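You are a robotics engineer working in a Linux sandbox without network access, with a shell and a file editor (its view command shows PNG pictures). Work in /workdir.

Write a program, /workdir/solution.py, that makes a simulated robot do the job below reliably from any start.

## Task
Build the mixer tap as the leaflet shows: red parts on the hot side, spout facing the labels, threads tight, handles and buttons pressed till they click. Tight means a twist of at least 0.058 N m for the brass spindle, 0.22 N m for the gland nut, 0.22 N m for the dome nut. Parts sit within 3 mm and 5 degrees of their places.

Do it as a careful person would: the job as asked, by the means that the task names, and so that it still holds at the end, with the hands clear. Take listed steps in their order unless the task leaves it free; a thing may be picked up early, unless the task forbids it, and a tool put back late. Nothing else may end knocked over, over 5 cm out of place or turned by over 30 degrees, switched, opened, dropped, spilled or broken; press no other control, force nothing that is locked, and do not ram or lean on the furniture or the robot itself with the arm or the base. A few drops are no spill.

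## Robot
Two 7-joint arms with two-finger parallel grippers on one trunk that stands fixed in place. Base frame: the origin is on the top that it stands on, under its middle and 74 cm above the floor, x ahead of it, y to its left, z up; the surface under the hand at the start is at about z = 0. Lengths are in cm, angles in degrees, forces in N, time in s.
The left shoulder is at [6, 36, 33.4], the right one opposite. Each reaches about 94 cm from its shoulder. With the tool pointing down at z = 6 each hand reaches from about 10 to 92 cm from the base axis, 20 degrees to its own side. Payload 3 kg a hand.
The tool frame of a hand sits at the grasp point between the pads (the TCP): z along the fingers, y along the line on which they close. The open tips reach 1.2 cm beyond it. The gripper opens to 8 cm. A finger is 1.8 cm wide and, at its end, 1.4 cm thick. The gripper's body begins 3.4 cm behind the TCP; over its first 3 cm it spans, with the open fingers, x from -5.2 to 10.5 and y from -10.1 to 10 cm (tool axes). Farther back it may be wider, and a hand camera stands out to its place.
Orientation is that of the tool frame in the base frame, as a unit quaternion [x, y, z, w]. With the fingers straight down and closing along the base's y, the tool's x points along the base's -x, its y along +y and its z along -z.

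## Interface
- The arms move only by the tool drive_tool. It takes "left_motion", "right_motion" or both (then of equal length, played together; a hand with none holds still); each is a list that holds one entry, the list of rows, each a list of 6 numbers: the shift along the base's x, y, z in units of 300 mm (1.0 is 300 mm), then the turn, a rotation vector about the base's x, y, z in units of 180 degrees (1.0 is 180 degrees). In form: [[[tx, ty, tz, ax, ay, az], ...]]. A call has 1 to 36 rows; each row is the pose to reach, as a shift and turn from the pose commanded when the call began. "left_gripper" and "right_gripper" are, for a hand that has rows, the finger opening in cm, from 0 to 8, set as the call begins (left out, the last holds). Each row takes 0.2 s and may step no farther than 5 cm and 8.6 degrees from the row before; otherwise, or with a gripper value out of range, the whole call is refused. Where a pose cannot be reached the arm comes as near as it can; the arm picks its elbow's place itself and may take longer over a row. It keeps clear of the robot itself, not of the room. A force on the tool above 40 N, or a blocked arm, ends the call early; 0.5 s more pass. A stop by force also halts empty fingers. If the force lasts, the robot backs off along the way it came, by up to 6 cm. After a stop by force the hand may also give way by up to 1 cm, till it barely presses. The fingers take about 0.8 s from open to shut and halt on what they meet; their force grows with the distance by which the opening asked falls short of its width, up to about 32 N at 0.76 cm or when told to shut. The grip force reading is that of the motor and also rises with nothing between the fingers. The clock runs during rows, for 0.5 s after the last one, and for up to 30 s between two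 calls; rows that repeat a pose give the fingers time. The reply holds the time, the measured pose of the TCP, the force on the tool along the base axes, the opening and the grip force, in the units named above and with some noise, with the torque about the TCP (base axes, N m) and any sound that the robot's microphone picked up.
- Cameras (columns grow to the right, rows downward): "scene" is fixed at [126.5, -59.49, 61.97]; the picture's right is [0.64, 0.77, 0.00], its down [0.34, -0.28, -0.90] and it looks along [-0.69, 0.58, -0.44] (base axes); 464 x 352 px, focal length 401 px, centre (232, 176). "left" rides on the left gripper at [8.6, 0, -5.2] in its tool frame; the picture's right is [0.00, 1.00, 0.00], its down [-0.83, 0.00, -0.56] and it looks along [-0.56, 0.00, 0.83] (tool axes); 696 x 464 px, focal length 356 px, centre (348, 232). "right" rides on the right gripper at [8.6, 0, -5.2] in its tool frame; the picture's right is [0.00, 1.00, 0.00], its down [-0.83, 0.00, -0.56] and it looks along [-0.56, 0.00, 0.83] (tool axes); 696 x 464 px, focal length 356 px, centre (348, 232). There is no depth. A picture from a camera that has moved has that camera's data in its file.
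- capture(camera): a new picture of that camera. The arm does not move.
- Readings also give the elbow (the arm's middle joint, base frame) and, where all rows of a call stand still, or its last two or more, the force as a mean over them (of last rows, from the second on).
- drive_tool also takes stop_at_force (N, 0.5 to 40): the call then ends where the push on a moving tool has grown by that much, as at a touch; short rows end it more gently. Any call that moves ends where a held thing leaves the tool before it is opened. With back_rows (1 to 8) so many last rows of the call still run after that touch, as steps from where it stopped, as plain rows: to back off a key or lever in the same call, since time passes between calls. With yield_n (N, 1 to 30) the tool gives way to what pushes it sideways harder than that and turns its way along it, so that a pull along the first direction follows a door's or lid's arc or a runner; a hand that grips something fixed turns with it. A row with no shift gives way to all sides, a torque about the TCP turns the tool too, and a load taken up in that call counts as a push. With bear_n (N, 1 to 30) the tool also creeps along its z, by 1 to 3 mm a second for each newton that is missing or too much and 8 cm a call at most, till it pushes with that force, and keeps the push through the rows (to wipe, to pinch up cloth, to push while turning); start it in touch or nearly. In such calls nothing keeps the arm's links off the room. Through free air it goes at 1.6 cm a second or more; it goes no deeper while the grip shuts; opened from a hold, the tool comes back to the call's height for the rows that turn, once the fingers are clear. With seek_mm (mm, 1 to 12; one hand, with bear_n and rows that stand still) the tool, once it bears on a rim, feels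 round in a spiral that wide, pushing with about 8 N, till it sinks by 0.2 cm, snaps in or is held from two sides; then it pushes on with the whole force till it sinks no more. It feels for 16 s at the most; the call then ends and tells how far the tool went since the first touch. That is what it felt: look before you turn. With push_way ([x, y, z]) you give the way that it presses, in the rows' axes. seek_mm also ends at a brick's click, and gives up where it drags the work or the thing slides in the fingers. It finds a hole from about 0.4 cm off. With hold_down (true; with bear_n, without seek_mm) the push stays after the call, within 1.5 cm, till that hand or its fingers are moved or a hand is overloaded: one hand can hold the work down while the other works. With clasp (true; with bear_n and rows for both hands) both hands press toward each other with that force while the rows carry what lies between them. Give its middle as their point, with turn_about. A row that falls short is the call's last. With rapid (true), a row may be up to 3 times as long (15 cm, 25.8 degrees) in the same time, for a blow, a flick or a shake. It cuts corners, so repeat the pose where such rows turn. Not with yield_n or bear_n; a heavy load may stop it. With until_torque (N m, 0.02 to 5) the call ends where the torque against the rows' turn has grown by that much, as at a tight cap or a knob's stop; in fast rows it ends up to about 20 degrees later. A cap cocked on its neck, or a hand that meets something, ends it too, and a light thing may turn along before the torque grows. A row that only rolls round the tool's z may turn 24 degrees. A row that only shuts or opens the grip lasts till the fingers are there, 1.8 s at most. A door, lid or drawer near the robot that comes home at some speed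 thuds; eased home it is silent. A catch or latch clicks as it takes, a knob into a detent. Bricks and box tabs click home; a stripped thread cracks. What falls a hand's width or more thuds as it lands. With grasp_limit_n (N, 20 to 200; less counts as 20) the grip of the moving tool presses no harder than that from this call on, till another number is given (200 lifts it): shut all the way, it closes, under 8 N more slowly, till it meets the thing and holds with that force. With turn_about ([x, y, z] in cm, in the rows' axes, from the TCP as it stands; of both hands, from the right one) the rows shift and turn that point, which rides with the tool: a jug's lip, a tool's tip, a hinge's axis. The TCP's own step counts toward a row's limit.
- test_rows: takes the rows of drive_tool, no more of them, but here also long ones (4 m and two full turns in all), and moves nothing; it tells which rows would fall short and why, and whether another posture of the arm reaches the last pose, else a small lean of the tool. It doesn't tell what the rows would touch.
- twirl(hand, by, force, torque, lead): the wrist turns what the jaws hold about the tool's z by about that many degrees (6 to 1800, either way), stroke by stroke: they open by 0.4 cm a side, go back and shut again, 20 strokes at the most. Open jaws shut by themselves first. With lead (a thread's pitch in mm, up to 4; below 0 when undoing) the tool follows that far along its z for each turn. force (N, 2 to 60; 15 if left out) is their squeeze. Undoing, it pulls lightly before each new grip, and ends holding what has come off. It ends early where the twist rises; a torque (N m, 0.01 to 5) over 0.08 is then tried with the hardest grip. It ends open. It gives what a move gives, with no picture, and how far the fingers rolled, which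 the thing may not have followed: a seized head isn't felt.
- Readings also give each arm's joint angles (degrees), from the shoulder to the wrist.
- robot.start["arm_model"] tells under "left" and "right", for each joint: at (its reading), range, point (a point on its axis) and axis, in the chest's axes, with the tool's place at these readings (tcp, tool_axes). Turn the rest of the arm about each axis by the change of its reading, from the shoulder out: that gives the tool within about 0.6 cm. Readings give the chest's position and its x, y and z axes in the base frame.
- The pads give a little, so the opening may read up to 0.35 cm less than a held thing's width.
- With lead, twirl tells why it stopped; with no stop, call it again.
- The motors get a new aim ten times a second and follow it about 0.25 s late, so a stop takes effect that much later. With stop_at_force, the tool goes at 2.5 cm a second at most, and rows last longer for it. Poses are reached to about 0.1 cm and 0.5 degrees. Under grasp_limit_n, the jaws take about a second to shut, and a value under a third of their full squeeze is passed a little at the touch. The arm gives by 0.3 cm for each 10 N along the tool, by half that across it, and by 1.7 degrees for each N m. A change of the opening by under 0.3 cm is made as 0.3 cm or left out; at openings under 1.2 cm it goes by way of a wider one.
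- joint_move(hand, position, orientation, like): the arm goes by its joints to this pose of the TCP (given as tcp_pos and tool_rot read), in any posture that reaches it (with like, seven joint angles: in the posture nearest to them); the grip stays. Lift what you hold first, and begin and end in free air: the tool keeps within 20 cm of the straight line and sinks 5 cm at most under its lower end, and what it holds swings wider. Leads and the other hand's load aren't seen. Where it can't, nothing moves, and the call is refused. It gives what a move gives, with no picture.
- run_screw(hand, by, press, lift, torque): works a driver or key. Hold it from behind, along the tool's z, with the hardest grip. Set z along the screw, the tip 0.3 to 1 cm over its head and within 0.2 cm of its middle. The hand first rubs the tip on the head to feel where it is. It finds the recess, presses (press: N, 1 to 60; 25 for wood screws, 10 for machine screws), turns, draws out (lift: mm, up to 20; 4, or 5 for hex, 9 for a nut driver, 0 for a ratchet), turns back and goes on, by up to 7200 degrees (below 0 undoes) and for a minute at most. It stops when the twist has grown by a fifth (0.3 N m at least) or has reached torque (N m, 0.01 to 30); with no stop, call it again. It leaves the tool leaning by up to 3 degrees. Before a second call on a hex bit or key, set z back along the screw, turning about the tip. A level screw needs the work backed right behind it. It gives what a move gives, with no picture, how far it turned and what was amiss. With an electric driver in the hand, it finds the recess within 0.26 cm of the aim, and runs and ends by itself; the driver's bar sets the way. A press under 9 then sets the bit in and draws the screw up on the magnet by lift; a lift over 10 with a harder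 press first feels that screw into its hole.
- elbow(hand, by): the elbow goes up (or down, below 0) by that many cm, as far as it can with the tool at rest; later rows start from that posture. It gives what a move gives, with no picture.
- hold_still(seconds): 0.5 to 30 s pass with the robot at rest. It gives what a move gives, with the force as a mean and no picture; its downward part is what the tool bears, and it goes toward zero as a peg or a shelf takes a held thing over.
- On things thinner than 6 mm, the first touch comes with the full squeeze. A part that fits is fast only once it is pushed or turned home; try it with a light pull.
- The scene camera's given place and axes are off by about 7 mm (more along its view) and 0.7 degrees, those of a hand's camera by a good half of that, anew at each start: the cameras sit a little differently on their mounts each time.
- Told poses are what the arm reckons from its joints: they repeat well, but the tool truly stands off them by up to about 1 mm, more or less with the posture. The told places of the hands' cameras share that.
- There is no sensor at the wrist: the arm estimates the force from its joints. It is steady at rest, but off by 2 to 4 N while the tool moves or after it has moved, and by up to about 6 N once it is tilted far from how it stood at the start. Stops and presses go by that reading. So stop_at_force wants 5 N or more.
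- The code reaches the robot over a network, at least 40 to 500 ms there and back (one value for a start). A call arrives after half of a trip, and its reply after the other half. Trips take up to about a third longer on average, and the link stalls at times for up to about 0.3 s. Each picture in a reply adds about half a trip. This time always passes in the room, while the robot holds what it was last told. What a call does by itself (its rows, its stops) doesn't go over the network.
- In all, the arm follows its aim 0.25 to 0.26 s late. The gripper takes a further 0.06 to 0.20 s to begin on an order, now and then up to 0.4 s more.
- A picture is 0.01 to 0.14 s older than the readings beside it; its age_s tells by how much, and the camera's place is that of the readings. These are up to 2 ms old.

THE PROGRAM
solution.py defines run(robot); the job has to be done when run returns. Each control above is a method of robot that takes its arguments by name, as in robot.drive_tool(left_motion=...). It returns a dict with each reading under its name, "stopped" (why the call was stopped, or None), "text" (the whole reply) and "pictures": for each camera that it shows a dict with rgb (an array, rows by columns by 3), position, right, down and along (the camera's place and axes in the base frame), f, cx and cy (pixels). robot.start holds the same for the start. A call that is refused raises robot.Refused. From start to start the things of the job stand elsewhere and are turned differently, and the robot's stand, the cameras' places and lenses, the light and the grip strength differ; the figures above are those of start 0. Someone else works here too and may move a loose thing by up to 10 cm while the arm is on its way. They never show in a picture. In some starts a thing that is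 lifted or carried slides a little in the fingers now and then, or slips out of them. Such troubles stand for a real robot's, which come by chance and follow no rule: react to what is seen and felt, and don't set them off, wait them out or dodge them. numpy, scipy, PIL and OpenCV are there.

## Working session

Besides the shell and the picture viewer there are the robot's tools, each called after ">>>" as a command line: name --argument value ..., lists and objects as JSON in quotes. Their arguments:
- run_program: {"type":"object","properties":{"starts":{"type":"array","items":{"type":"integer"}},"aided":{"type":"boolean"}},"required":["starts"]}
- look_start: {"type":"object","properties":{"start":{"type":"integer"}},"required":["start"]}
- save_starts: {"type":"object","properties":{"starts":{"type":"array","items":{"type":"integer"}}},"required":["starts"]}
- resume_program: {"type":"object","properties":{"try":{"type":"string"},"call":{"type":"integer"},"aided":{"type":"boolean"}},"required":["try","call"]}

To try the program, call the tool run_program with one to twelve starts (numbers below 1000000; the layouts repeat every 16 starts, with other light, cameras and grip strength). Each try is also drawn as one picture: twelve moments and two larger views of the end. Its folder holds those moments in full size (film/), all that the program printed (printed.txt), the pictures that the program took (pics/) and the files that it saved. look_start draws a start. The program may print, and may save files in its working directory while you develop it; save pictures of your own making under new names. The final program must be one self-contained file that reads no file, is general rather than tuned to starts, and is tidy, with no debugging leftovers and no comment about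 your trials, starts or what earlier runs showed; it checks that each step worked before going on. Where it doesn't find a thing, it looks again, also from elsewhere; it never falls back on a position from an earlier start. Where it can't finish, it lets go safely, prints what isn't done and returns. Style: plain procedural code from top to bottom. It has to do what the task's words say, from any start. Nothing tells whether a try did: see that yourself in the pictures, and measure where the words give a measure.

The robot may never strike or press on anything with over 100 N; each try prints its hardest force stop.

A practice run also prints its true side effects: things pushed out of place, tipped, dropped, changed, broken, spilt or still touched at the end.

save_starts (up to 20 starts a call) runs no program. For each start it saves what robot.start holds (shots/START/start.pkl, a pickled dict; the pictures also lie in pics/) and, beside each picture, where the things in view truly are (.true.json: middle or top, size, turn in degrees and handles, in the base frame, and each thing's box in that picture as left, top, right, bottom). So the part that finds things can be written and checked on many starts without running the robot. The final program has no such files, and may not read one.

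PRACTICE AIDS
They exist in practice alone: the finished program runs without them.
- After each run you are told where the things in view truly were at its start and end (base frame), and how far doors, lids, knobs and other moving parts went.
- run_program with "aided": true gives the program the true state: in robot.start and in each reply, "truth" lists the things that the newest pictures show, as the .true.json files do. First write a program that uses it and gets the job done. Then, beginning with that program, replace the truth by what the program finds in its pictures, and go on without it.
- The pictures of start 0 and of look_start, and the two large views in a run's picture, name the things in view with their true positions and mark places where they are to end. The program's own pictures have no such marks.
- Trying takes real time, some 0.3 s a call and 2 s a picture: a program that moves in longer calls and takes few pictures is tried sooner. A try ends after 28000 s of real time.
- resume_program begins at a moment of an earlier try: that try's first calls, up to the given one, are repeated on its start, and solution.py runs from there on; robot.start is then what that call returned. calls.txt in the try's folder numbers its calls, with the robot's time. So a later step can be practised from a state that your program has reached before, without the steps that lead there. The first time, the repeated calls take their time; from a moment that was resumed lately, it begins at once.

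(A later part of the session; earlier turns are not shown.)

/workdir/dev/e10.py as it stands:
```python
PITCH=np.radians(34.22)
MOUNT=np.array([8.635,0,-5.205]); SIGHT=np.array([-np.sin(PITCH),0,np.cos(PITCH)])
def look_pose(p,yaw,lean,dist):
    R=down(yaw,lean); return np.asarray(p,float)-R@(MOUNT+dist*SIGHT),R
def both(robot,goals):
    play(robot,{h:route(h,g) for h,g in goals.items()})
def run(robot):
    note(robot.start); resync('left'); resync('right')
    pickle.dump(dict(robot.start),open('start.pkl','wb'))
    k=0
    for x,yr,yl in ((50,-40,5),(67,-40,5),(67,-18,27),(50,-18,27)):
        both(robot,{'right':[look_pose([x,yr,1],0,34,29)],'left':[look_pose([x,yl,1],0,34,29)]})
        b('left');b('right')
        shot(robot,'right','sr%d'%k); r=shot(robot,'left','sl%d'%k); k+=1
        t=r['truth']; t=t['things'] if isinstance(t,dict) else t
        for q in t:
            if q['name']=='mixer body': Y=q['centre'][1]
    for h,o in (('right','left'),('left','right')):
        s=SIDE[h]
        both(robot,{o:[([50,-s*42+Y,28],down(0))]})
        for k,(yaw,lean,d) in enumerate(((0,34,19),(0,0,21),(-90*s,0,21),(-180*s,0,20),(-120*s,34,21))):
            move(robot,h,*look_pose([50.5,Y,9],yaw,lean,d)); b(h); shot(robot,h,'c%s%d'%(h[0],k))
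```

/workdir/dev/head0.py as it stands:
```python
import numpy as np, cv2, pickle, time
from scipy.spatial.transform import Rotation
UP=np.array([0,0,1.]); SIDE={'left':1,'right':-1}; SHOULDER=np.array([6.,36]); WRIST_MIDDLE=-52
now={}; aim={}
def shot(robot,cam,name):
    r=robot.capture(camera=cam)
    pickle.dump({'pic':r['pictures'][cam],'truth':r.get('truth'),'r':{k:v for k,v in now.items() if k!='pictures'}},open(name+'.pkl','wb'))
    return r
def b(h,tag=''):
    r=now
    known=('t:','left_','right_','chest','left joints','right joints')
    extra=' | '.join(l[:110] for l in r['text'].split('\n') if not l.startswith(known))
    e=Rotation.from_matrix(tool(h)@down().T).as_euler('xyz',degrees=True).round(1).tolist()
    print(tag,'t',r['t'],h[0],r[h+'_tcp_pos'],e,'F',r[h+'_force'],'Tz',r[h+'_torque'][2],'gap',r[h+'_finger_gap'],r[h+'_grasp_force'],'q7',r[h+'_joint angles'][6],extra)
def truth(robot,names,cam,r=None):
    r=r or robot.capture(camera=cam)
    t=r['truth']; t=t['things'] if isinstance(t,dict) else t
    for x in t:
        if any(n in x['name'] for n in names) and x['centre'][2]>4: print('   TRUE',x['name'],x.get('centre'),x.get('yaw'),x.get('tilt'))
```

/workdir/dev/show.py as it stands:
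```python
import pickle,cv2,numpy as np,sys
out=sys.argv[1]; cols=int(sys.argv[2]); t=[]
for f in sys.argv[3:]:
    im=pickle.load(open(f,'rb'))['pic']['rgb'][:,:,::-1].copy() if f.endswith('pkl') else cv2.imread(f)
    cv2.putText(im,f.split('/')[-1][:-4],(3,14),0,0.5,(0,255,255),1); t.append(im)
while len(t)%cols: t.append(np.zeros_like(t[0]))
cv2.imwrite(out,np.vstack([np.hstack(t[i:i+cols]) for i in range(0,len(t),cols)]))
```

>>> run_program --starts '[0,3,4,6,12,13]' --aided true

```text
start 0: the program crashed; ended at 12 s after 12 calls; force stops 0; side effects: none; picture: runs/012_start0/film.png
truly, at the start (base frame, cm): red jumper valve middle [59.3, 18.1, 2.5], turned -21.0 degrees; brass washer middle [67.0, -28.5, 2.2], turned 90.0 degrees; cone packing middle [59.5, -35.0, 2.3], turned 90.0 degrees; black jumper valve middle [53.9, -28.5, 2.5], turned 155.0 degrees; brass washer middle [67.0, 26.5, 2.2], turned 90.0 degrees; cone packing middle [59.5, 33.0, 2.3], turned 90.0 degrees; spout seal middle [67.0, -35.0, 2.2], turned 90.0 degrees; swivel spout middle [65.7, 0.1, 2.9], turned -105.0 degrees; brass spindle middle [43.5, -34.1, 1.7], turned 168.0 degrees; gland nut middle [54.5, -34.5, 2.0], turned -150.0 degrees; fluted handle middle [64.0, -23.3, 2.6], turned 96.0 degrees; red index button middle [71.4, 19.7, 1.7], turned 177.0 degrees; brass spindle middle [65.6, 9.6, 1.7], turned 110.0 degrees; gland nut middle [51.3, 19.6, 2.0], turned 91.0 degrees; fluted handle middle [34.9, 25.2, 1.7], turned -141.0 degrees; blue index button middle [47.4, -27.7, 1.7], turned 146.0 degrees
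truly, at the end (base frame, cm): red jumper valve middle [59.3, 18.1, 2.5], turned -21.0 degrees; brass washer middle [67.0, -28.5, 2.2], turned 90.0 degrees; cone packing middle [59.5, -35.0, 2.3], turned 90.0 degrees; black jumper valve middle [53.9, -28.5, 2.5], turned 155.0 degrees; brass washer middle [67.0, 26.5, 2.2], turned 90.0 degrees; cone packing middle [59.5, 33.0, 2.3], turned 90.0 degrees; spout seal middle [67.0, -35.0, 2.2], turned 90.0 degrees; swivel spout middle [65.7, 0.1, 2.9], turned -105.0 degrees; brass spindle middle [43.5, -34.1, 1.7], turned 168.0 degrees; gland nut middle [54.5, -34.5, 2.0], turned -150.0 degrees; fluted handle middle [64.0, -23.3, 2.6], turned 96.0 degrees; red index button middle [71.4, 19.7, 1.7], turned 177.0 degrees; brass spindle middle [65.6, 9.6, 1.7], turned 110.0 degrees; gland nut middle [51.3, 19.6, 2.0], turned 91.0 degrees; fluted handle middle [34.9, 25.2, 1.7], turned -141.0 degrees; blue index button middle [47.4, -27.7, 1.7], turned 146.0 degrees
 t 1.7 l [54.12, 5.02, 20.89] [0.2, 33.8, 0.2] F [-0.2, 0.8, 0.4] Tz -0.03 gap 8.0 0.1 q7 25.6 
 t 1.7 r [54.09, -40.07, 20.86] [0.2, 34.4, 0.2] F [0.5, -0.7, -0.5] Tz 0.0 gap 8.0 0.1 q7 -3.6 
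 t 4.5 l [67.0, 4.96, 20.85] [0.0, 33.8, 0.1] F [-1.2, 1.7, 0.0] Tz 0.11 gap 8.0 0.1 q7 26.9 left hand out of reach, approached as far as the arm can: row 4 (row 4: the arm is stretched; short by 4.2 cm 
 t 4.5 r [71.17, -39.97, 20.9] [0.0, 34.0, 0.0] F [0.0, -1.1, 0.0] Tz -0.05 gap 8.0 0.0 q7 -3.5 left hand out of reach, approached as far as the arm can: row 4 (row 4: the arm is stretched; short by 4.2 cm 
 t 8.0 l [71.18, 26.93, 20.85] [0.0, 33.8, 0.1] F [-0.9, 1.0, 0.5] Tz -0.2 gap 8.0 0.1 q7 8.4 
 t 8.0 r [71.09, -18.03, 20.88] [0.0, 33.9, 0.0] F [0.6, -0.7, 0.4] Tz -0.17 gap 8.0 0.1 q7 15.2 
 t 11.7 l [54.16, 27.05, 20.77] [0.0, 33.8, 0.1] F [-0.7, 0.8, 0.5] Tz -0.09 gap 8.0 0.0 q7 8.2 
 t 11.7 r [54.2, -17.98, 20.89] [0.0, 33.9, 0.0] F [0.9, -1.5, 0.0] Tz -0.16 gap 8.0 0.0 q7 12.3 
Traceback (most recent call last):
  File "solution.py", line 178, in run
    both(robot,{o:[([50,-s*42+Y,28],down(0))]})
                              ^
UnboundLocalError: cannot access local variable 'Y' where it is not associated with a value

start 3: the program crashed; ended at 10 s after 12 calls; force stops 0; side effects: none; picture: runs/012_start3/film.png
truly, at the start (base frame, cm): brass washer middle [67.0, -33.5, 2.2], turned 90.0 degrees; cone packing middle [59.5, -40.0, 2.3], turned 90.0 degrees; black jumper valve middle [52.2, -32.8, 2.5], turned 167.0 degrees; brass washer middle [67.0, 21.5, 2.2], turned 90.0 degrees; cone packing middle [59.5, 28.0, 2.3], turned 90.0 degrees; spout seal middle [67.0, -40.0, 2.2], turned 90.0 degrees; swivel spout middle [68.4, -19.4, 2.5], turned 73.0 degrees; brass spindle middle [40.4, -33.7, 1.7], turned 26.0 degrees; gland nut middle [49.0, -28.0, 2.0], turned -2.0 degrees; fluted handle middle [53.6, -38.6, 2.6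], turned -114.0 degrees; red index button middle [51.5, 21.0, 1.7], turned -92.0 degrees; brass spindle middle [49.8, 13.0, 1.7], turned 140.0 degrees; gland nut middle [64.9, 5.7, 2.0], turned 102.0 degrees; fluted handle middle [40.4, 1.9, 2.6], turned -46.0 degrees; blue index button middle [46.9, -35.3, 1.7], turned -134.0 degrees; dome nut middle [69.5, 32.7, 1.7], turned 133.0 degrees
truly, at the end (base frame, cm): red jumper valve middle [42.7, 17.4, 2.5], turned -104.0 degrees; brass washer middle [67.0, -33.5, 2.2], turned 90.0 degrees; cone packing middle [59.5, -40.0, 2.3], turned 90.0 degrees; black jumper valve middle [52.2, -32.8, 2.5], turned 167.0 degrees; brass washer middle [67.0, 21.5, 2.2], turned 90.0 degrees; cone packing middle [59.5, 28.0, 2.3], turned 90.0 degrees; spout seal middle [67.0, -40.0, 2.2], turned 90.0 degrees; swivel spout middle [68.4, -19.4, 2.5], turned 73.0 degrees; brass spindle middle [40.4, -33.7, 1.7], turned 26.0 degrees; gland nut middle [49.0, -28.0, 2.0], turned -2.0 degrees; fluted handle middle [53.6, -38.6, 2.6], turned -114.0 degrees; red index button middle [51.5, 21.0, 1.7], turned -92.0 degrees; brass spindle middle [49.8, 13.0, 1.7], turned 140.0 degrees; gland nut middle [64.9, 5.7, 2.0], turned 102.0 degrees; fluted handle middle [40.4, 1.9, 2.6], turned -46.0 degrees; blue index button middle [46.9, -35.3, 1.7], turned -134.0 degrees
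 t 1.6 l [54.13, 5.0, 20.95] [-0.2, 34.1, -0.3] F [-0.1, -1.2, 1.9] Tz 0.04 gap 7.99 0.1 q7 24.1 
 t 1.6 r [54.11, -40.03, 20.84] [-0.3, 33.8, -0.3] F [-1.5, -1.5, 1.5] Tz -0.15 gap 7.99 0.1 q7 -1.7 
 t 4.0 l [66.97, 4.95, 20.8] [-0.2, 33.9, -0.3] F [-0.3, -0.4, 1.6] Tz 0.01 gap 7.99 0.0 q7 25.9 left hand out of reach, approached as far as the arm can: row 4 (row 4: the arm is stretched; short by 4.2 cm 
 t 4.0 r [71.17, -40.0, 20.94] [0.3, 33.8, 0.4] F [-2.6, -1.2, 1.6] Tz -0.28 gap 7.99 0.1 q7 -2.1 left hand out of reach, approached as far as the arm can: row 4 (row 4: the arm is stretched; short by 4.2 cm 
 t 7.0 l [71.18, 27.06, 20.86] [-0.2, 34.1, 0.1] F [0.0, -0.2, 0.1] Tz -0.03 gap 7.99 0.1 q7 7.8 
 t 7.0 r [71.04, -17.95, 20.88] [0.3, 34.0, 0.4] F [0.3, -1.6, 1.6] Tz -0.12 gap 7.99 0.0 q7 16.0 
 t 9.7 l [54.13, 27.01, 20.91] [-0.1, 34.0, 0.1] F [1.4, 0.1, 0.6] Tz 0.0 gap 7.99 0.1 q7 7.7 
 t 9.7 r [54.11, -18.05, 20.89] [0.2, 33.9, -0.1] F [0.2, -1.3, -0.8] Tz -0.26 gap 7.99 0.0 q7 16.4 
Traceback (most recent call last):
  File "solution.py", line 178, in run
    both(robot,{o:[([50,-s*42+Y,28],down(0))]})
                              ^
UnboundLocalError: cannot access local variable 'Y' where it is not associated with a value

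start 4: the program crashed; ended at 10 s after 12 calls; force stops 0; side effects: none; picture: runs/012_start4/film.png
truly, at the start (base frame, cm): red jumper valve middle [45.2, 8.8, 2.5], turned -135.0 degrees; brass washer middle [67.0, -38.5, 2.2], turned 90.0 degrees; cone packing middle [59.5, -45.0, 2.3], turned 90.0 degrees; black jumper valve middle [63.1, -39.8, 2.5], turned -85.0 degrees; brass washer middle [67.0, 16.5, 2.2], turned 90.0 degrees; cone packing middle [59.5, 23.0, 2.3], turned 90.0 degrees; spout seal middle [67.0, -45.0, 2.2], turned 90.0 degrees; swivel spout middle [69.4, -21.6, 2.4], turned -120.0 degrees; brass spindle middle [72.0, -36.4, 1.3], turned 91.0 degrees; gland nut middle [63.8, -32.0, 2.0], turned -30.0 degrees; fluted handle middle [53.6, -42.9, 2.6], turned -96.0 degrees; brass spindle middle [62.6, 7.4, 1.7], turned 115.0 degrees; gland nut middle [69.8, 1.0, 2.0], turned -10.0 degrees; fluted handle middle [47.1, 24.4, 2.6], turned 46.0 degrees; blue index button middle [44.5, -48.9, 1.7], turned 120.0 degrees; dome nut middle [67.6, 27.9, 1.6], turned -89.0 degrees
truly, at the end (base frame, cm): red jumper valve middle [45.2, 8.8, 2.5], turned -135.0 degrees; brass washer middle [67.0, -38.5, 2.2], turned 90.0 degrees; cone packing middle [59.5, -45.0, 2.3], turned 90.0 degrees; black jumper valve middle [63.1, -39.8, 2.5], turned -85.0 degrees; brass washer middle [67.0, 16.5, 2.2], turned 90.0 degrees; cone packing middle [59.5, 23.0, 2.3], turned 90.0 degrees; spout seal middle [67.0, -45.0, 2.2], turned 90.0 degrees; swivel spout middle [69.4, -21.6, 2.4], turned -120.0 degrees; brass spindle middle [72.0, -36.4, 1.3], turned 91.0 degrees; gland nut middle [63.8, -32.0, 2.0], turned -30.0 degrees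; fluted handle middle [53.6, -42.9, 2.6], turned -96.0 degrees; red index button middle [40.6, 5.8, 1.7], turned -154.0 degrees; brass spindle middle [62.6, 7.4, 1.7], turned 115.0 degrees; gland nut middle [69.8, 1.0, 2.0], turned -10.0 degrees; fluted handle middle [47.1, 24.4, 2.6], turned 46.0 degrees; blue index button middle [44.5, -48.9, 1.7], turned 120.0 degrees
 t 1.6 l [54.15, 4.95, 20.9] [-0.3, 34.0, -0.2] F [-0.1, -1.6, -1.5] Tz -0.01 gap 8.0 0.1 q7 24.2 
 t 1.6 r [54.13, -40.01, 20.85] [0.0, 34.0, 0.1] F [-2.4, 1.0, 0.8] Tz 0.09 gap 8.0 0.0 q7 -3.6 
 t 4.2 l [66.96, 5.0, 20.84] [-0.1, 34.0, -0.0] F [-2.4, -2.0, -1.6] Tz -0.04 gap 8.0 0.0 q7 25.7 left hand out of reach, approached as far as the arm can: row 4 (row 4: the arm is stretched; short by 4.2 cm 
 t 4.2 r [71.15, -40.03, 20.95] [-0.1, 33.7, 0.1] F [-3.0, -1.6, -0.1] Tz -0.34 gap 8.0 0.1 q7 -3.7 left hand out of reach, approached as far as the arm can: row 4 (row 4: the arm is stretched; short by 4.2 cm 
 t 6.5 l [71.13, 27.16, 20.92] [-0.3, 34.0, -0.1] F [-2.2, -2.8, -1.2] Tz -0.19 gap 8.0 0.0 q7 7.6 
 t 6.5 r [70.99, -17.9, 20.79] [-0.1, 34.0, 0.1] F [-2.8, 0.4, 0.4] Tz -0.09 gap 8.0 0.1 q7 15.0 
 t 9.1 l [54.1, 26.99, 20.83] [-0.1, 33.8, -0.0] F [0.8, -1.4, -1.6] Tz -0.06 gap 8.0 0.0 q7 7.6 
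 t 9.1 r [54.09, -18.01, 20.89] [0.0, 34.0, 0.1] F [-2.1, 0.9, 0.4] Tz -0.14 gap 8.0 0.0 q7 15.1 
Traceback (most recent call last):
  File "solution.py", line 178, in run
    both(robot,{o:[([50,-s*42+Y,28],down(0))]})
                              ^
UnboundLocalError: cannot access local variable 'Y' where it is not associated with a value

start 6: the program crashed; ended at 13 s after 12 calls; force stops 0; side effects: none; picture: runs/012_start6/film.png
truly, at the start (base frame, cm): red jumper valve middle [52.0, 13.1, 2.5], turned 168.0 degrees; brass washer middle [67.0, -33.5, 2.2], turned 90.0 degrees; cone packing middle [59.5, -40.0, 2.3], turned 90.0 degrees; black jumper valve middle [67.0, -27.0, 2.5], turned 90.0 degrees; brass washer middle [67.0, 21.5, 2.2], turned 90.0 degrees; cone packing middle [59.5, 28.0, 2.3], turned 90.0 degrees; spout seal middle [67.0, -40.0, 2.2], turned 90.0 degrees; swivel spout middle [72.0, -11.0, 2.5], turned 29.0 degrees; brass spindle middle [47.8, -28.1, 1.7], turned 64.0 degrees; gland nut middle [61.5, -33.0, 2.0], turned 76.0 degrees; fluted handle middle [48.6, -37.1, 2.6], turned -80.0 degrees; brass spindle middle [71.8, 18.0, 1.4], turned 110.0 degrees; gland nut middle [50.6, 20.8, 2.0], turned 97.0 degrees; fluted handle middle [46.3, 28.2, 2.6], turned 5.0 degrees; blue index button middle [47.2, -43.0, 1.7], turned 130.0 degrees; dome nut middle [72.3, 9.3, 1.6], turned 125.0 degrees
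truly, at the end (base frame, cm): red jumper valve middle [52.0, 13.1, 2.5], turned 168.0 degrees; brass washer middle [67.0, -33.5, 2.2], turned 90.0 degrees; cone packing middle [59.5, -40.0, 2.3], turned 90.0 degrees; black jumper valve middle [67.0, -27.0, 2.5], turned 90.0 degrees; brass washer middle [67.0, 21.5, 2.2], turned 90.0 degrees; cone packing middle [59.5, 28.0, 2.3], turned 90.0 degrees; spout seal middle [67.0, -40.0, 2.2], turned 90.0 degrees; swivel spout middle [72.0, -11.0, 2.5], turned 29.0 degrees; brass spindle middle [47.8, -28.1, 1.7], turned 64.0 degrees; gland nut middle [61.5, -33.0, 2.0], turned 76.0 degrees; fluted handle middle [48.6, -37.1, 2.6], turned -80.0 degrees; red index button middle [41.5, 15.3, 1.7], turned -122.0 degrees; brass spindle middle [71.8, 18.0, 1.4], turned 110.0 degrees; gland nut middle [50.6, 20.8, 2.0], turned 97.0 degrees; fluted handle middle [46.3, 28.2, 2.6], turned 5.0 degrees; blue index button middle [47.2, -43.0, 1.7], turned 130.0 degrees
 t 1.7 l [54.18, 4.95, 20.92] [-0.4, 34.0, -0.3] F [0.1, 1.1, 0.1] Tz 0.16 gap 8.0 0.0 q7 23.0 
 t 1.7 r [54.17, -39.96, 20.86] [-0.2, 34.3, -0.2] F [-0.9, -1.0, 0.3] Tz 0.14 gap 8.0 0.1 q7 -2.4 
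 t 4.4 l [66.98, 5.01, 20.86] [0.1, 33.9, 0.0] F [-0.6, 1.8, -1.0] Tz 0.01 gap 8.0 0.0 q7 25.9 left hand out of reach, approached as far as the arm can: row 4 (row 4: the arm is stretched; short by 4.2 cm 
 t 4.4 r [71.13, -40.05, 20.94] [-0.1, 34.0, -0.0] F [-1.2, -2.6, 0.5] Tz -0.06 gap 8.0 0.1 q7 -2.3 left hand out of reach, approached as far as the arm can: row 4 (row 4: the arm is stretched; short by 4.2 cm 
 t 8.2 l [71.16, 27.02, 20.87] [0.1, 34.1, 0.0] F [-0.1, 1.4, -0.4] Tz 0.08 gap 8.0 0.0 q7 7.1 
 t 8.2 r [71.11, -18.12, 20.81] [-0.0, 33.9, -0.1] F [-1.6, -1.1, 0.3] Tz -0.01 gap 8.0 0.0 q7 15.8 
 t 11.8 l [54.26, 26.98, 20.83] [0.1, 34.1, 0.0] F [-0.1, 2.2, -0.9] Tz 0.19 gap 8.0 0.1 q7 7.3 
 t 11.8 r [54.27, -17.99, 20.89] [0.0, 33.9, 0.0] F [-1.8, -2.2, 0.1] Tz 0.02 gap 8.0 0.1 q7 15.9 
Traceback (most recent call last):
  File "solution.py", line 178, in run
    both(robot,{o:[([50,-s*42+Y,28],down(0))]})
                              ^
UnboundLocalError: cannot access local variable 'Y' where it is not associated with a value

start 12: the program crashed; ended at 13 s after 12 calls; force stops 0; side effects: none; picture: runs/012_start12/film.png
truly, at the start (base frame, cm): red jumper valve middle [66.1, 9.1, 2.5], turned 64.0 degrees; brass washer middle [67.0, -33.5, 2.2], turned 90.0 degrees; cone packing middle [59.5, -40.0, 2.3], turned 90.0 degrees; black jumper valve middle [63.2, -31.9, 2.5], turned 108.0 degrees; cone packing middle [59.5, 28.0, 2.3], turned 90.0 degrees; spout seal middle [67.0, -40.0, 2.2], turned 90.0 degrees; swivel spout middle [66.6, -6.0, 2.9], turned -130.0 degrees; brass spindle middle [62.9, -43.1, 1.7], turned -90.0 degrees; gland nut middle [65.6, -26.1, 2.0], turned 72.0 degrees; fluted handle middle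 [48.3, -26.7, 2.6], turned -13.0 degrees; brass spindle middle [40.9, 13.0, 1.7], turned -54.0 degrees; gland nut middle [66.0, 15.9, 2.0], turned 175.0 degrees; fluted handle middle [38.8, 31.8, 2.2], turned -87.0 degrees; blue index button middle [48.2, -42.6, 1.7], turned 114.0 degrees; dome nut middle [72.4, 28.0, 1.6], turned 1.0 degrees; yellow t-shirt middle [35.0, 58.1, 0.2], its own corners (two of the hem, then the upper outer ends) [[18.3, 35.0, 0.2], [51.6, 35.0, 0.2], [60.2, 69.6, 0.3], [9.7, 69.6, 0.3]], the middle of its top edge [35.0, 78.4, 0.2], 100% lying open
truly, at the end (base frame, cm): red jumper valve middle [66.1, 9.1, 2.5], turned 64.0 degrees; brass washer middle [67.0, -33.5, 2.2], turned 90.0 degrees; cone packing middle [59.5, -40.0, 2.3], turned 90.0 degrees; black jumper valve middle [63.2, -31.9, 2.5], turned 108.0 degrees; brass washer middle [67.0, 21.5, 2.2], turned 90.0 degrees; cone packing middle [59.5, 28.0, 2.3], turned 90.0 degrees; spout seal middle [67.0, -40.0, 2.2], turned 90.0 degrees; swivel spout middle [66.6, -6.0, 2.9], turned -130.0 degrees; brass spindle middle [62.9, -43.1, 1.7], turned -90.0 degrees; gland nut middle [65.6, -26.1, 2.0], turned 72.0 degrees; fluted handle middle [48.3, -26.7, 2.6], turned -13.0 degrees; red index button middle [49.6, 14.4, 1.7], turned -98.0 degrees; brass spindle middle [40.9, 13.0, 1.7], turned -54.0 degrees; gland nut middle [66.0, 15.9, 2.0], turned 175.0 degrees; fluted handle middle [38.8, 31.8, 2.2], turned -87.0 degrees; blue index button middle [48.2, -42.6, 1.7], turned 114.0 degrees
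 t 3.8 l [54.2, 5.07, 20.97] [-0.0, 34.1, -0.1] F [-1.4, -1.6, 1.6] Tz 0.06 gap 7.99 0.0 q7 29.9 
 t 3.8 r [54.14, -39.89, 20.81] [0.1, 33.9, -0.1] F [-0.1, 0.6, -0.6] Tz 0.27 gap 7.99 0.0 q7 -1.2 
 t 6.6 l [66.96, 4.96, 20.82] [-0.0, 34.1, -0.1] F [0.2, 0.5, 1.4] Tz 0.21 gap 7.99 0.0 q7 28.6 left hand out of reach, approached as far as the arm can: row 4 (row 4: the arm is stretched; short by 4.1 cm 
 t 6.6 r [71.12, -40.08, 20.87] [0.2, 33.9, -0.1] F [-0.9, 0.5, -0.4] Tz 0.14 gap 7.99 0.1 q7 -0.9 left hand out of reach, approached as far as the arm can: row 4 (row 4: the arm is stretched; short by 4.1 cm 
 t 9.5 l [71.16, 26.91, 20.85] [-0.0, 34.1, -0.1] F [0.9, -0.7, 0.3] Tz 0.1 gap 7.99 0.2 q7 11.1 
 t 9.5 r [71.1, -18.19, 20.92] [0.2, 34.0, -0.1] F [-2.3, -0.3, 0.6] Tz 0.06 gap 7.99 0.1 q7 16.4 
 t 12.5 l [54.24, 26.94, 20.81] [-0.0, 34.1, -0.1] F [-2.8, -1.6, -1.0] Tz 0.11 gap 7.99 0.0 q7 10.8 
 t 12.5 r [54.17, -17.96, 20.82] [0.2, 33.9, -0.1] F [-0.9, -0.9, -1.5] Tz 0.0 gap 7.99 0.2 q7 17.1 
Traceback (most recent call last):
  File "solution.py", line 178, in run
    both(robot,{o:[([50,-s*42+Y,28],down(0))]})
                              ^
UnboundLocalError: cannot access local variable 'Y' where it is not associated with a value

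start 13: the program crashed; ended at 12 s after 12 calls; force stops 0; side effects: none; picture: runs/012_start13/film.png
truly, at the start (base frame, cm): red jumper valve middle [67.0, 6.8, 2.5], turned 147.0 degrees; brass washer middle [67.0, -38.5, 2.2], turned 90.0 degrees; cone packing middle [59.5, -45.0, 2.3], turned 90.0 degrees; black jumper valve middle [54.1, -43.5, 2.5], turned -73.0 degrees; brass washer middle [67.0, 16.5, 2.2], turned 90.0 degrees; cone packing middle [59.5, 23.0, 2.3], turned 90.0 degrees; spout seal middle [67.0, -45.0, 2.2], turned 90.0 degrees; swivel spout middle [69.1, -12.4, 2.7], turned -46.0 degrees; brass spindle middle [42.4, -33.4, 1.7], turned 156.0 degrees; gland nut middle [53.0, -34.6, 2.0], turned -113.0 degrees; fluted handle middle [41.7, -44.6, 2.6], turned 102.0 degrees; red index button middle [71.1, 13.5, 1.7], turned -131.0 degrees; brass spindle middle [43.2, 4.6, 1.7], turned 165.0 degrees; gland nut middle [41.8, -9.1, 2.0], turned -171.0 degrees; fluted handle middle [34.8, 15.9, 1.7], turned -45.0 degrees; blue index button middle [52.9, -52.6, 0.8], turned 92.0 degrees
truly, at the end (base frame, cm): red jumper valve middle [67.0, 6.8, 2.5], turned 147.0 degrees; brass washer middle [67.0, -38.5, 2.2], turned 90.0 degrees; cone packing middle [59.5, -45.0, 2.3], turned 90.0 degrees; black jumper valve middle [54.1, -43.5, 2.5], turned -73.0 degrees; brass washer middle [67.0, 16.5, 2.2], turned 90.0 degrees; cone packing middle [59.5, 23.0, 2.3], turned 90.0 degrees; spout seal middle [67.0, -45.0, 2.2], turned 90.0 degrees; swivel spout middle [69.1, -12.4, 2.7], turned -46.0 degrees; brass spindle middle [42.4, -33.4, 1.7], turned 156.0 degrees; gland nut middle [53.0, -34.6, 2.0], turned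 -113.0 degrees; fluted handle middle [41.7, -44.6, 2.6], turned 102.0 degrees; red index button middle [71.1, 13.5, 1.7], turned -131.0 degrees; brass spindle middle [43.2, 4.6, 1.7], turned 165.0 degrees; gland nut middle [41.8, -9.1, 2.0], turned -171.0 degrees; fluted handle middle [34.8, 15.9, 1.7], turned -45.0 degrees; blue index button middle [52.9, -52.6, 0.8], turned 92.0 degrees
 t 1.7 l [54.06, 5.0, 20.87] [-0.3, 34.0, -0.3] F [0.6, -0.1, 1.1] Tz 0.06 gap 8.0 0.2 q7 24.3 
 t 1.7 r [54.13, -39.91, 20.85] [-0.1, 34.3, -0.0] F [-1.9, 2.1, 0.9] Tz 0.21 gap 8.0 0.0 q7 -0.8 
 t 4.7 l [67.07, 5.01, 20.86] [-0.1, 33.7, -0.3] F [0.6, -0.9, 1.0] Tz 0.1 gap 8.0 0.0 q7 26.5 left hand out of reach, approached as far as the arm can: row 4 (row 4: the arm is stretched; short by 4.1 cm 
 t 4.7 r [71.12, -40.04, 20.82] [0.0, 34.1, 0.1] F [-3.1, 3.5, 0.7] Tz 0.28 gap 8.0 0.0 q7 -0.6 left hand out of reach, approached as far as the arm can: row 4 (row 4: the arm is stretched; short by 4.1 cm 
 t 7.5 l [71.14, 27.08, 20.81] [-0.1, 34.0, -0.0] F [0.1, -0.5, 0.3] Tz -0.08 gap 8.0 0.0 q7 9.0 
 t 7.5 r [71.13, -18.02, 20.92] [0.0, 33.8, 0.0] F [-1.9, 1.1, -0.2] Tz 0.07 gap 8.0 0.0 q7 16.9 
 t 11.4 l [54.08, 26.99, 20.82] [0.0, 34.0, 0.1] F [1.3, 0.1, 0.5] Tz 0.26 gap 8.0 0.0 q7 8.9 
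 t 11.4 r [54.25, -18.02, 20.86] [0.3, 34.0, 0.2] F [-1.9, 1.6, 0.4] Tz 0.12 gap 8.0 0.0 q7 20.0 
Traceback (most recent call last):
  File "solution.py", line 178, in run
    both(robot,{o:[([50,-s*42+Y,28],down(0))]})
                              ^
UnboundLocalError: cannot access local variable 'Y' where it is not associated with a value
```

```bash
cd /workdir; ls -l --time-style=full-iso runs
```

```text
total 64
drwxr-xr-x 4 agent agent 4096 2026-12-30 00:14:43.398254036 +0000 002_start0
drwxr-xr-x 4 agent agent 4096 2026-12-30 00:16:05.786257047 +0000 003_start0
drwxr-xr-x 4 agent agent 4096 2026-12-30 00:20:06.850265858 +0000 004_start0
drwxr-xr-x 4 agent agent 4096 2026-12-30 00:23:46.498273886 +0000 005_start0
drwxr-xr-x 4 agent agent 4096 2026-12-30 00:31:00.206289737 +0000 006_start0
drwxr-xr-x 4 agent agent 4096 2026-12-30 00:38:53.462307035 +0000 007_start0
drwxr-xr-x 4 agent agent 4096 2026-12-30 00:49:19.642329921 +0000 008_start0
drwxr-xr-x 4 agent agent 4096 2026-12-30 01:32:57.090425587 +0000 009_start0
drwxr-xr-x 3 agent agent 4096 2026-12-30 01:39:52.450440768 +0000 010_start0
drwxr-xr-x 4 agent agent 4096 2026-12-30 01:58:02.390480604 +0000 011_start0
drwxr-xr-x 4 agent agent 4096 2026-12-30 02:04:37.290495037 +0000 012_start0
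drwxr-xr-x 4 agent agent 4096 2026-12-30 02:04:38.938495098 +0000 012_start12
drwxr-xr-x 4 agent agent 4096 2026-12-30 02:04:39.366495113 +0000 012_start13
drwxr-xr-x 4 agent agent 4096 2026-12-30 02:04:36.106494994 +0000 012_start3
drwxr-xr-x 4 agent agent 4096 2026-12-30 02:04:54.510495667 +0000 012_start4
drwxr-xr-x 4 agent agent 4096 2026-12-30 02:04:56.698495747 +0000 012_start6
```

```bash
cd /workdir; rm -rf runs/012_*; python - <<'E'
s=open('dev/e10.py').read()
s=s.replace("((50,-40,5),(67,-40,5),(67,-18,27),(50,-18,27))","((46,-42,7),(63,-42,7),(63,-18,29),(46,-18,29))").replace("0,34,29)","0,26,29.3)").replace("[x,yr,1]","[x+4.2,yr,1]").replace("[x,yl,1]","[x+4.2,yl,1]")
s=s.replace("        b('left');b('right')\n","        if 'reach' in now['text']: b('left')\n")
s=s.replace("if q['name']=='mixer body': Y=q['centre'][1]","if q['name']=='brass washer': Y=q['centre'][1]+(27.5 if q['centre'][1]<0 else -27.5)")
s=s.replace("; b(h); shot","; ('reach' in now['text'] or now['stopped']) and b(h); shot")
open('dev/e10.py','w').write(s)
E
cat dev/head0.py dev/motion.py dev/e10.py > solution.py
```

```text
(no output)
```

>>> run_program --starts '[0,3,4,6,12,13,1,2]' --aided true

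```text
start 0: the program ran to its end; ended at 48 s after 34 calls; force stops 0; side effects: none; picture: runs/013_start0/film.png
truly, at the start (base frame, cm): red jumper valve middle [59.3, 18.1, 2.5], turned -21.0 degrees; brass washer middle [67.0, -28.5, 2.2], turned 90.0 degrees; cone packing middle [59.5, -35.0, 2.3], turned 90.0 degrees; black jumper valve middle [53.9, -28.5, 2.5], turned 155.0 degrees; brass washer middle [67.0, 26.5, 2.2], turned 90.0 degrees; cone packing middle [59.5, 33.0, 2.3], turned 90.0 degrees; spout seal middle [67.0, -35.0, 2.2], turned 90.0 degrees; swivel spout middle [65.7, 0.1, 2.9], turned -105.0 degrees; brass spindle middle [43.5, -34.1, 1.7], turned 168.0 degrees; gland nut middle [54.5, -34.5, 2.0], turned -150.0 degrees; fluted handle middle [64.0, -23.3, 2.6], turned 96.0 degrees; red index button middle [71.4, 19.7, 1.7], turned 177.0 degrees; brass spindle middle [65.6, 9.6, 1.7], turned 110.0 degrees; gland nut middle [51.3, 19.6, 2.0], turned 91.0 degrees; fluted handle middle [34.9, 25.2, 1.7], turned -141.0 degrees; blue index button middle [47.4, -27.7, 1.7], turned 146.0 degrees
truly, at the end (base frame, cm): red jumper valve middle [59.3, 18.1, 2.5], turned -21.0 degrees; brass washer middle [67.0, -28.5, 2.2], turned 90.0 degrees; cone packing middle [59.5, -35.0, 2.3], turned 90.0 degrees; black jumper valve middle [53.9, -28.5, 2.5], turned 155.0 degrees; spout seal middle [67.0, -35.0, 2.2], turned 90.0 degrees; swivel spout middle [65.7, 0.1, 2.9], turned -105.0 degrees; brass spindle middle [43.5, -34.1, 1.7], turned 168.0 degrees; gland nut middle [54.5, -34.5, 2.0], turned -150.0 degrees; fluted handle middle [64.0, -23.3, 2.6], turned 96.0 degrees; red index button middle [71.4,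 19.7, 1.7], turned 177.0 degrees; brass spindle middle [65.6, 9.6, 1.7], turned 110.0 degrees; gland nut middle [51.3, 19.6, 2.0], turned 91.0 degrees; fluted handle middle [34.9, 25.2, 1.7], turned -141.0 degrees; blue index button middle [47.4, -27.7, 1.7], turned 146.0 degrees; dome nut middle [61.0, 27.8, 1.9], turned -60.0 degrees; mixer body middle [50.5, -1.0, 5.9], turned 90.0 degrees

start 3: the program ran to its end; ended at 44 s after 34 calls; force stops 0; side effects: none; picture: runs/013_start3/film.png
truly, at the start (base frame, cm): brass washer middle [67.0, -33.5, 2.2], turned 90.0 degrees; cone packing middle [59.5, -40.0, 2.3], turned 90.0 degrees; black jumper valve middle [52.2, -32.8, 2.5], turned 167.0 degrees; brass washer middle [67.0, 21.5, 2.2], turned 90.0 degrees; cone packing middle [59.5, 28.0, 2.3], turned 90.0 degrees; spout seal middle [67.0, -40.0, 2.2], turned 90.0 degrees; swivel spout middle [68.4, -19.4, 2.5], turned 73.0 degrees; brass spindle middle [40.4, -33.7, 1.7], turned 26.0 degrees; gland nut middle [49.0, -28.0, 2.0], turned -2.0 degrees; fluted handle middle [53.6, -38.6, 2.6], turned -114.0 degrees; red index button middle [51.5, 21.0, 1.7], turned -92.0 degrees; brass spindle middle [49.8, 13.0, 1.7], turned 140.0 degrees; gland nut middle [64.9, 5.7, 2.0], turned 102.0 degrees; fluted handle middle [40.4, 1.9, 2.6], turned -46.0 degrees; blue index button middle [46.9, -35.3, 1.7], turned -134.0 degrees; dome nut middle [69.5, 32.7, 1.7], turned 133.0 degrees
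truly, at the end (base frame, cm): red jumper valve middle [42.7, 17.4, 2.5], turned -104.0 degrees; brass washer middle [67.0, -33.5, 2.2], turned 90.0 degrees; cone packing middle [59.5, -40.0, 2.3], turned 90.0 degrees; black jumper valve middle [52.2, -32.8, 2.5], turned 167.0 degrees; spout seal middle [67.0, -40.0, 2.2], turned 90.0 degrees; swivel spout middle [68.4, -19.4, 2.5], turned 73.0 degrees; brass spindle middle [40.4, -33.7, 1.7], turned 26.0 degrees; gland nut middle [49.0, -28.0, 2.0], turned -2.0 degrees; fluted handle middle [53.6, -38.6, 2.6], turned -114.0 degrees; brass spindle middle [49.8, 13.0, 1.7], turned 140.0 degrees; gland nut middle [64.9, 5.7, 2.0], turned 102.0 degrees; fluted handle middle [40.4, 1.9, 2.6], turned -46.0 degrees; blue index button middle [46.9, -35.3, 1.7], turned -134.0 degrees; dome nut middle [69.5, 32.7, 1.7], turned 133.0 degrees; mixer body middle [50.5, -6.0, 5.9], turned 90.0 degrees; tap board middle [55.5, -6.0, 1.6], turned 90.0 degrees

start 4: the program ran to its end; ended at 45 s after 34 calls; force stops 0; side effects: none; picture: runs/013_start4/film.png
truly, at the start (base frame, cm): red jumper valve middle [45.2, 8.8, 2.5], turned -135.0 degrees; brass washer middle [67.0, -38.5, 2.2], turned 90.0 degrees; cone packing middle [59.5, -45.0, 2.3], turned 90.0 degrees; black jumper valve middle [63.1, -39.8, 2.5], turned -85.0 degrees; brass washer middle [67.0, 16.5, 2.2], turned 90.0 degrees; cone packing middle [59.5, 23.0, 2.3], turned 90.0 degrees; spout seal middle [67.0, -45.0, 2.2], turned 90.0 degrees; swivel spout middle [69.4, -21.6, 2.4], turned -120.0 degrees; brass spindle middle [72.0, -36.4, 1.3], turned 91.0 degrees; gland nut middle [63.8, -32.0, 2.0], turned -30.0 degrees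; fluted handle middle [53.6, -42.9, 2.6], turned -96.0 degrees; brass spindle middle [62.6, 7.4, 1.7], turned 115.0 degrees; gland nut middle [69.8, 1.0, 2.0], turned -10.0 degrees; fluted handle middle [47.1, 24.4, 2.6], turned 46.0 degrees; blue index button middle [44.5, -48.9, 1.7], turned 120.0 degrees; dome nut middle [67.6, 27.9, 1.6], turned -89.0 degrees
truly, at the end (base frame, cm): red jumper valve middle [45.2, 8.8, 2.5], turned -135.0 degrees; brass washer middle [67.0, -38.5, 2.2], turned 90.0 degrees; cone packing middle [59.5, -45.0, 2.3], turned 90.0 degrees; black jumper valve middle [63.1, -39.8, 2.5], turned -85.0 degrees; brass washer middle [67.0, 16.5, 2.2], turned 90.0 degrees; cone packing middle [59.5, 23.0, 2.3], turned 90.0 degrees; spout seal middle [67.0, -45.0, 2.2], turned 90.0 degrees; swivel spout middle [69.4, -21.6, 2.4], turned -120.0 degrees; brass spindle middle [72.0, -36.4, 1.3], turned 91.0 degrees; gland nut middle [63.8, -32.0, 2.0], turned -30.0 degrees; fluted handle middle [53.6, -42.9, 2.6], turned -96.0 degrees; red index button middle [40.6, 5.8, 1.7], turned -154.0 degrees; brass spindle middle [62.6, 7.4, 1.7], turned 115.0 degrees; gland nut middle [69.8, 1.0, 2.0], turned -10.0 degrees; fluted handle middle [47.1, 24.4, 2.6], turned 46.0 degrees; blue index button middle [44.5, -48.9, 1.7], turned 120.0 degrees

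start 6: the program ran to its end; ended at 46 s after 34 calls; force stops 0; side effects: none; picture: runs/013_start6/film.png
truly, at the start (base frame, cm): red jumper valve middle [52.0, 13.1, 2.5], turned 168.0 degrees; brass washer middle [67.0, -33.5, 2.2], turned 90.0 degrees; cone packing middle [59.5, -40.0, 2.3], turned 90.0 degrees; black jumper valve middle [67.0, -27.0, 2.5], turned 90.0 degrees; brass washer middle [67.0, 21.5, 2.2], turned 90.0 degrees; cone packing middle [59.5, 28.0, 2.3], turned 90.0 degrees; spout seal middle [67.0, -40.0, 2.2], turned 90.0 degrees; swivel spout middle [72.0, -11.0, 2.5], turned 29.0 degrees; brass spindle middle [47.8, -28.1, 1.7], turned 64.0 degrees; gland nut middle [61.5, -33.0, 2.0], turned 76.0 degrees; fluted handle middle [48.6, -37.1, 2.6], turned -80.0 degrees; brass spindle middle [71.8, 18.0, 1.4], turned 110.0 degrees; gland nut middle [50.6, 20.8, 2.0], turned 97.0 degrees; fluted handle middle [46.3, 28.2, 2.6], turned 5.0 degrees; blue index button middle [47.2, -43.0, 1.7], turned 130.0 degrees; dome nut middle [72.3, 9.3, 1.6], turned 125.0 degrees
truly, at the end (base frame, cm): red jumper valve middle [52.0, 13.1, 2.5], turned 168.0 degrees; brass washer middle [67.0, -33.5, 2.2], turned 90.0 degrees; cone packing middle [59.5, -40.0, 2.3], turned 90.0 degrees; black jumper valve middle [67.0, -27.0, 2.5], turned 90.0 degrees; spout seal middle [67.0, -40.0, 2.2], turned 90.0 degrees; swivel spout middle [72.0, -11.0, 2.5], turned 29.0 degrees; brass spindle middle [47.8, -28.1, 1.7], turned 64.0 degrees; gland nut middle [61.5, -33.0, 2.0], turned 76.0 degrees; fluted handle middle [48.6, -37.1, 2.6], turned -80.0 degrees; red index button middle [41.5, 15.3, 1.7], turned -122.0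 degrees; brass spindle middle [71.8, 18.0, 1.4], turned 110.0 degrees; gland nut middle [50.6, 20.8, 2.0], turned 97.0 degrees; fluted handle middle [46.3, 28.2, 2.6], turned 5.0 degrees; blue index button middle [47.2, -43.0, 1.7], turned 130.0 degrees; dome nut middle [72.3, 9.3, 1.6], turned 125.0 degrees; mixer body middle [50.5, -6.0, 5.9], turned 90.0 degrees

start 12: the program ran to its end; ended at 43 s after 34 calls; force stops 0; side effects: none; picture: runs/013_start12/film.png
truly, at the start (base frame, cm): red jumper valve middle [66.1, 9.1, 2.5], turned 64.0 degrees; brass washer middle [67.0, -33.5, 2.2], turned 90.0 degrees; cone packing middle [59.5, -40.0, 2.3], turned 90.0 degrees; black jumper valve middle [63.2, -31.9, 2.5], turned 108.0 degrees; cone packing middle [59.5, 28.0, 2.3], turned 90.0 degrees; spout seal middle [67.0, -40.0, 2.2], turned 90.0 degrees; swivel spout middle [66.6, -6.0, 2.9], turned -130.0 degrees; brass spindle middle [62.9, -43.1, 1.7], turned -90.0 degrees; gland nut middle [65.6, -26.1, 2.0], turned 72.0 degrees; fluted handle middle [48.3, -26.7, 2.6], turned -13.0 degrees; brass spindle middle [40.9, 13.0, 1.7], turned -54.0 degrees; gland nut middle [66.0, 15.9, 2.0], turned 175.0 degrees; fluted handle middle [38.8, 31.8, 2.2], turned -87.0 degrees; blue index button middle [48.2, -42.6, 1.7], turned 114.0 degrees; dome nut middle [72.4, 28.0, 1.6], turned 1.0 degrees; yellow t-shirt middle [35.0, 58.1, 0.2], its own corners (two of the hem, then the upper outer ends) [[18.3, 35.0, 0.2], [51.6, 35.0, 0.2], [60.2, 69.6, 0.3], [9.7, 69.6, 0.3]], the middle of its top edge [35.0, 78.4, 0.2], 100% lying open
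truly, at the end (base frame, cm): red jumper valve middle [66.1, 9.1, 2.5], turned 64.0 degrees; brass washer middle [67.0, -33.5, 2.2], turned 90.0 degrees; cone packing middle [59.5, -40.0, 2.3], turned 90.0 degrees; black jumper valve middle [63.2, -31.9, 2.5], turned 108.0 degrees; spout seal middle [67.0, -40.0, 2.2], turned 90.0 degrees; swivel spout middle [66.6, -6.0, 2.9], turned -130.0 degrees; brass spindle middle [62.9, -43.1, 1.7], turned -90.0 degrees; gland nut middle [65.6, -26.1, 2.0], turned 72.0 degrees; fluted handle middle [48.3, -26.7, 2.6], turned -13.0 degrees; red index button middle [49.6, 14.4, 1.7], turned -98.0 degrees; brass spindle middle [40.9, 13.0, 1.7], turned -54.0 degrees; gland nut middle [66.0, 15.9, 2.0], turned 175.0 degrees; fluted handle middle [38.8, 31.8, 2.2], turned -87.0 degrees; blue index button middle [48.2, -42.6, 1.7], turned 114.0 degrees; dome nut middle [72.4, 28.0, 1.6], turned 1.0 degrees; mixer body middle [50.5, -6.0, 5.9], turned 90.0 degrees

start 13: the program ran to its end; ended at 47 s after 34 calls; force stops 0; side effects: none; picture: runs/013_start13/film.png
truly, at the start (base frame, cm): red jumper valve middle [67.0, 6.8, 2.5], turned 147.0 degrees; brass washer middle [67.0, -38.5, 2.2], turned 90.0 degrees; cone packing middle [59.5, -45.0, 2.3], turned 90.0 degrees; black jumper valve middle [54.1, -43.5, 2.5], turned -73.0 degrees; brass washer middle [67.0, 16.5, 2.2], turned 90.0 degrees; cone packing middle [59.5, 23.0, 2.3], turned 90.0 degrees; spout seal middle [67.0, -45.0, 2.2], turned 90.0 degrees; swivel spout middle [69.1, -12.4, 2.7], turned -46.0 degrees; brass spindle middle [42.4, -33.4, 1.7], turned 156.0 degrees; gland nut middle [53.0, -34.6, 2.0], turned -113.0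 degrees; fluted handle middle [41.7, -44.6, 2.6], turned 102.0 degrees; red index button middle [71.1, 13.5, 1.7], turned -131.0 degrees; brass spindle middle [43.2, 4.6, 1.7], turned 165.0 degrees; gland nut middle [41.8, -9.1, 2.0], turned -171.0 degrees; fluted handle middle [34.8, 15.9, 1.7], turned -45.0 degrees; blue index button middle [52.9, -52.6, 0.8], turned 92.0 degrees
truly, at the end (base frame, cm): red jumper valve middle [67.0, 6.8, 2.5], turned 147.0 degrees; brass washer middle [67.0, -38.5, 2.2], turned 90.0 degrees; cone packing middle [59.5, -45.0, 2.3], turned 90.0 degrees; black jumper valve middle [54.1, -43.5, 2.5], turned -73.0 degrees; spout seal middle [67.0, -45.0, 2.2], turned 90.0 degrees; swivel spout middle [69.1, -12.4, 2.7], turned -46.0 degrees; brass spindle middle [42.4, -33.4, 1.7], turned 156.0 degrees; gland nut middle [53.0, -34.6, 2.0], turned -113.0 degrees; fluted handle middle [41.7, -44.6, 2.6], turned 102.0 degrees; red index button middle [71.1, 13.5, 1.7], turned -131.0 degrees; brass spindle middle [43.2, 4.6, 1.7], turned 165.0 degrees; gland nut middle [41.8, -9.1, 2.0], turned -171.0 degrees; fluted handle middle [34.8, 15.9, 1.7], turned -45.0 degrees; blue index button middle [52.9, -52.6, 0.8], turned 92.0 degrees; dome nut middle [54.7, 24.5, 1.9], turned 59.0 degrees; mixer body middle [50.5, -11.0, 5.9], turned 90.0 degrees

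start 1: the program ran to its end; ended at 44 s after 34 calls; force stops 0; side effects: none; picture: runs/013_start1/film.png
truly, at the start (base frame, cm): red jumper valve middle [70.3, 5.9, 2.5], turned 110.0 degrees; brass washer middle [67.0, -28.5, 2.2], turned 90.0 degrees; cone packing middle [59.5, -35.0, 2.3], turned 90.0 degrees; black jumper valve middle [70.9, -25.2, 2.5], turned -85.0 degrees; brass washer middle [67.0, 26.5, 2.2], turned 90.0 degrees; cone packing middle [59.5, 33.0, 2.3], turned 90.0 degrees; spout seal middle [67.0, -35.0, 2.2], turned 90.0 degrees; swivel spout middle [69.1, -5.9, 2.9], turned 3.0 degrees; brass spindle middle [40.9, -35.7, 1.7], turned 24.0 degrees; gland nut middle [54.5, -30.4, 2.0], turned 84.0 degrees; fluted handle middle [47.2, -37.7, 2.6], turned -100.0 degrees; red index button middle [63.9, 13.4, 1.7], turned -96.0 degrees; brass spindle middle [42.6, 17.2, 1.7], turned -174.0 degrees; gland nut middle [48.8, 24.7, 2.0], turned 10.0 degrees; fluted handle middle [35.3, 29.0, 1.7], turned 38.0 degrees; blue index button middle [48.7, -28.4, 1.7], turned -151.0 degrees
truly, at the end (base frame, cm): red jumper valve middle [70.3, 5.9, 2.5], turned 110.0 degrees; brass washer middle [67.0, -28.5, 2.2], turned 90.0 degrees; cone packing middle [59.5, -35.0, 2.3], turned 90.0 degrees; black jumper valve middle [70.9, -25.2, 2.5], turned -85.0 degrees; spout seal middle [67.0, -35.0, 2.2], turned 90.0 degrees; swivel spout middle [69.1, -5.9, 2.9], turned 3.0 degrees; brass spindle middle [40.9, -35.7, 1.7], turned 24.0 degrees; gland nut middle [54.5, -30.4, 2.0], turned 84.0 degrees; fluted handle middle [47.2, -37.7, 2.6], turned -100.0 degrees; red index button middle [63.9, 13.4, 1.7], turned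 -96.0 degrees; brass spindle middle [42.6, 17.2, 1.7], turned -174.0 degrees; gland nut middle [48.8, 24.7, 2.0], turned 10.0 degrees; fluted handle middle [35.3, 29.0, 1.7], turned 38.0 degrees; blue index button middle [48.7, -28.4, 1.7], turned -151.0 degrees; dome nut middle [69.8, 36.1, 1.9], turned -57.0 degrees; mixer body middle [50.5, -1.0, 5.9], turned 90.0 degrees

start 2: the program ran to its end; ended at 56 s after 34 calls; force stops 0; side effects: none; picture: runs/013_start2/film.png
truly, at the start (base frame, cm): brass washer middle [67.0, -33.5, 2.2], turned 90.0 degrees; cone packing middle [59.5, -40.0, 2.3], turned 90.0 degrees; black jumper valve middle [58.4, -35.6, 2.5], turned 86.0 degrees; brass washer middle [67.0, 21.5, 2.2], turned 90.0 degrees; cone packing middle [59.5, 28.0, 2.3], turned 90.0 degrees; spout seal middle [67.0, -40.0, 2.2], turned 90.0 degrees; swivel spout middle [60.7, -13.9, 2.9], turned -167.0 degrees; brass spindle middle [53.1, -38.1, 1.7], turned -156.0 degrees; gland nut middle [49.0, -29.3, 2.0], turned -33.0 degrees; fluted handle middle [42.3, -38.0, 2.6], turned -135.0 degrees; brass spindle middle [59.1, 7.6, 1.7], turned -113.0 degrees; gland nut middle [53.8, 12.9, 2.0], turned 98.0 degrees; fluted handle middle [42.0, 24.2, 2.6], turned 125.0 degrees; blue index button middle [56.6, -27.7, 1.7], turned -166.0 degrees; dome nut middle [50.0, 25.6, 1.9], turned 62.0 degrees; mixer body middle [50.5, -6.0, 5.9], turned 90.0 degrees
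truly, at the end (base frame, cm): red jumper valve middle [40.6, 15.4, 2.5], turned -17.0 degrees; brass washer middle [67.0, -33.5, 2.2], turned 90.0 degrees; cone packing middle [59.5, -40.0, 2.3], turned 90.0 degrees; black jumper valve middle [58.4, -35.6, 2.5], turned 86.0 degrees; spout seal middle [67.0, -40.0, 2.2], turned 90.0 degrees; swivel spout middle [60.7, -13.9, 2.9], turned -167.0 degrees; brass spindle middle [53.1, -38.1, 1.7], turned -156.0 degrees; gland nut middle [49.0, -29.3, 2.0], turned -33.0 degrees; fluted handle middle [42.3, -38.0, 2.6], turned -135.0 degrees; red index button middle [42.2, 1.5, 1.7], turned 8.0 degrees; brass spindle middle [59.1, 7.6, 1.7], turned -113.0 degrees; gland nut middle [53.8, 12.9, 2.0], turned 98.0 degrees; fluted handle middle [42.0, 24.2, 2.6], turned 125.0 degrees; blue index button middle [56.6, -27.7, 1.7], turned -166.0 degrees; dome nut middle [50.0, 25.6, 1.9], turned 62.0 degrees; mixer body middle [50.5, -6.0, 5.9], turned 90.0 degrees
```

```bash
cd /workdir; ls -l --time-style=full-iso runs | tail -9; python dev/show.py v/a.png 3 runs/013_start13/s{r0,r3,l0,r1,r2,l1,l3,l2}.pkl runs/013_start13/cr2.pkl
```

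```text
drwxr-xr-x 4 agent agent 4096 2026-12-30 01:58:02.390480604 +0000 011_start0
drwxr-xr-x 4 agent agent 4096 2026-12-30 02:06:58.562500201 +0000 013_start0
drwxr-xr-x 4 agent agent 4096 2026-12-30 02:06:54.786500063 +0000 013_start1
drwxr-xr-x 4 agent agent 4096 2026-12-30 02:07:00.050500255 +0000 013_start12
drwxr-xr-x 4 agent agent 4096 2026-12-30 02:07:27.898501273 +0000 013_start13
drwxr-xr-x 4 agent agent 4096 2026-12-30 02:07:35.670501557 +0000 013_start2
drwxr-xr-x 4 agent agent 4096 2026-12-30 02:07:23.438501110 +0000 013_start3
drwxr-xr-x 4 agent agent 4096 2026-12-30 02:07:23.402501109 +0000 013_start4
drwxr-xr-x 4 agent agent 4096 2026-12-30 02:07:00.706500279 +0000 013_start6
```

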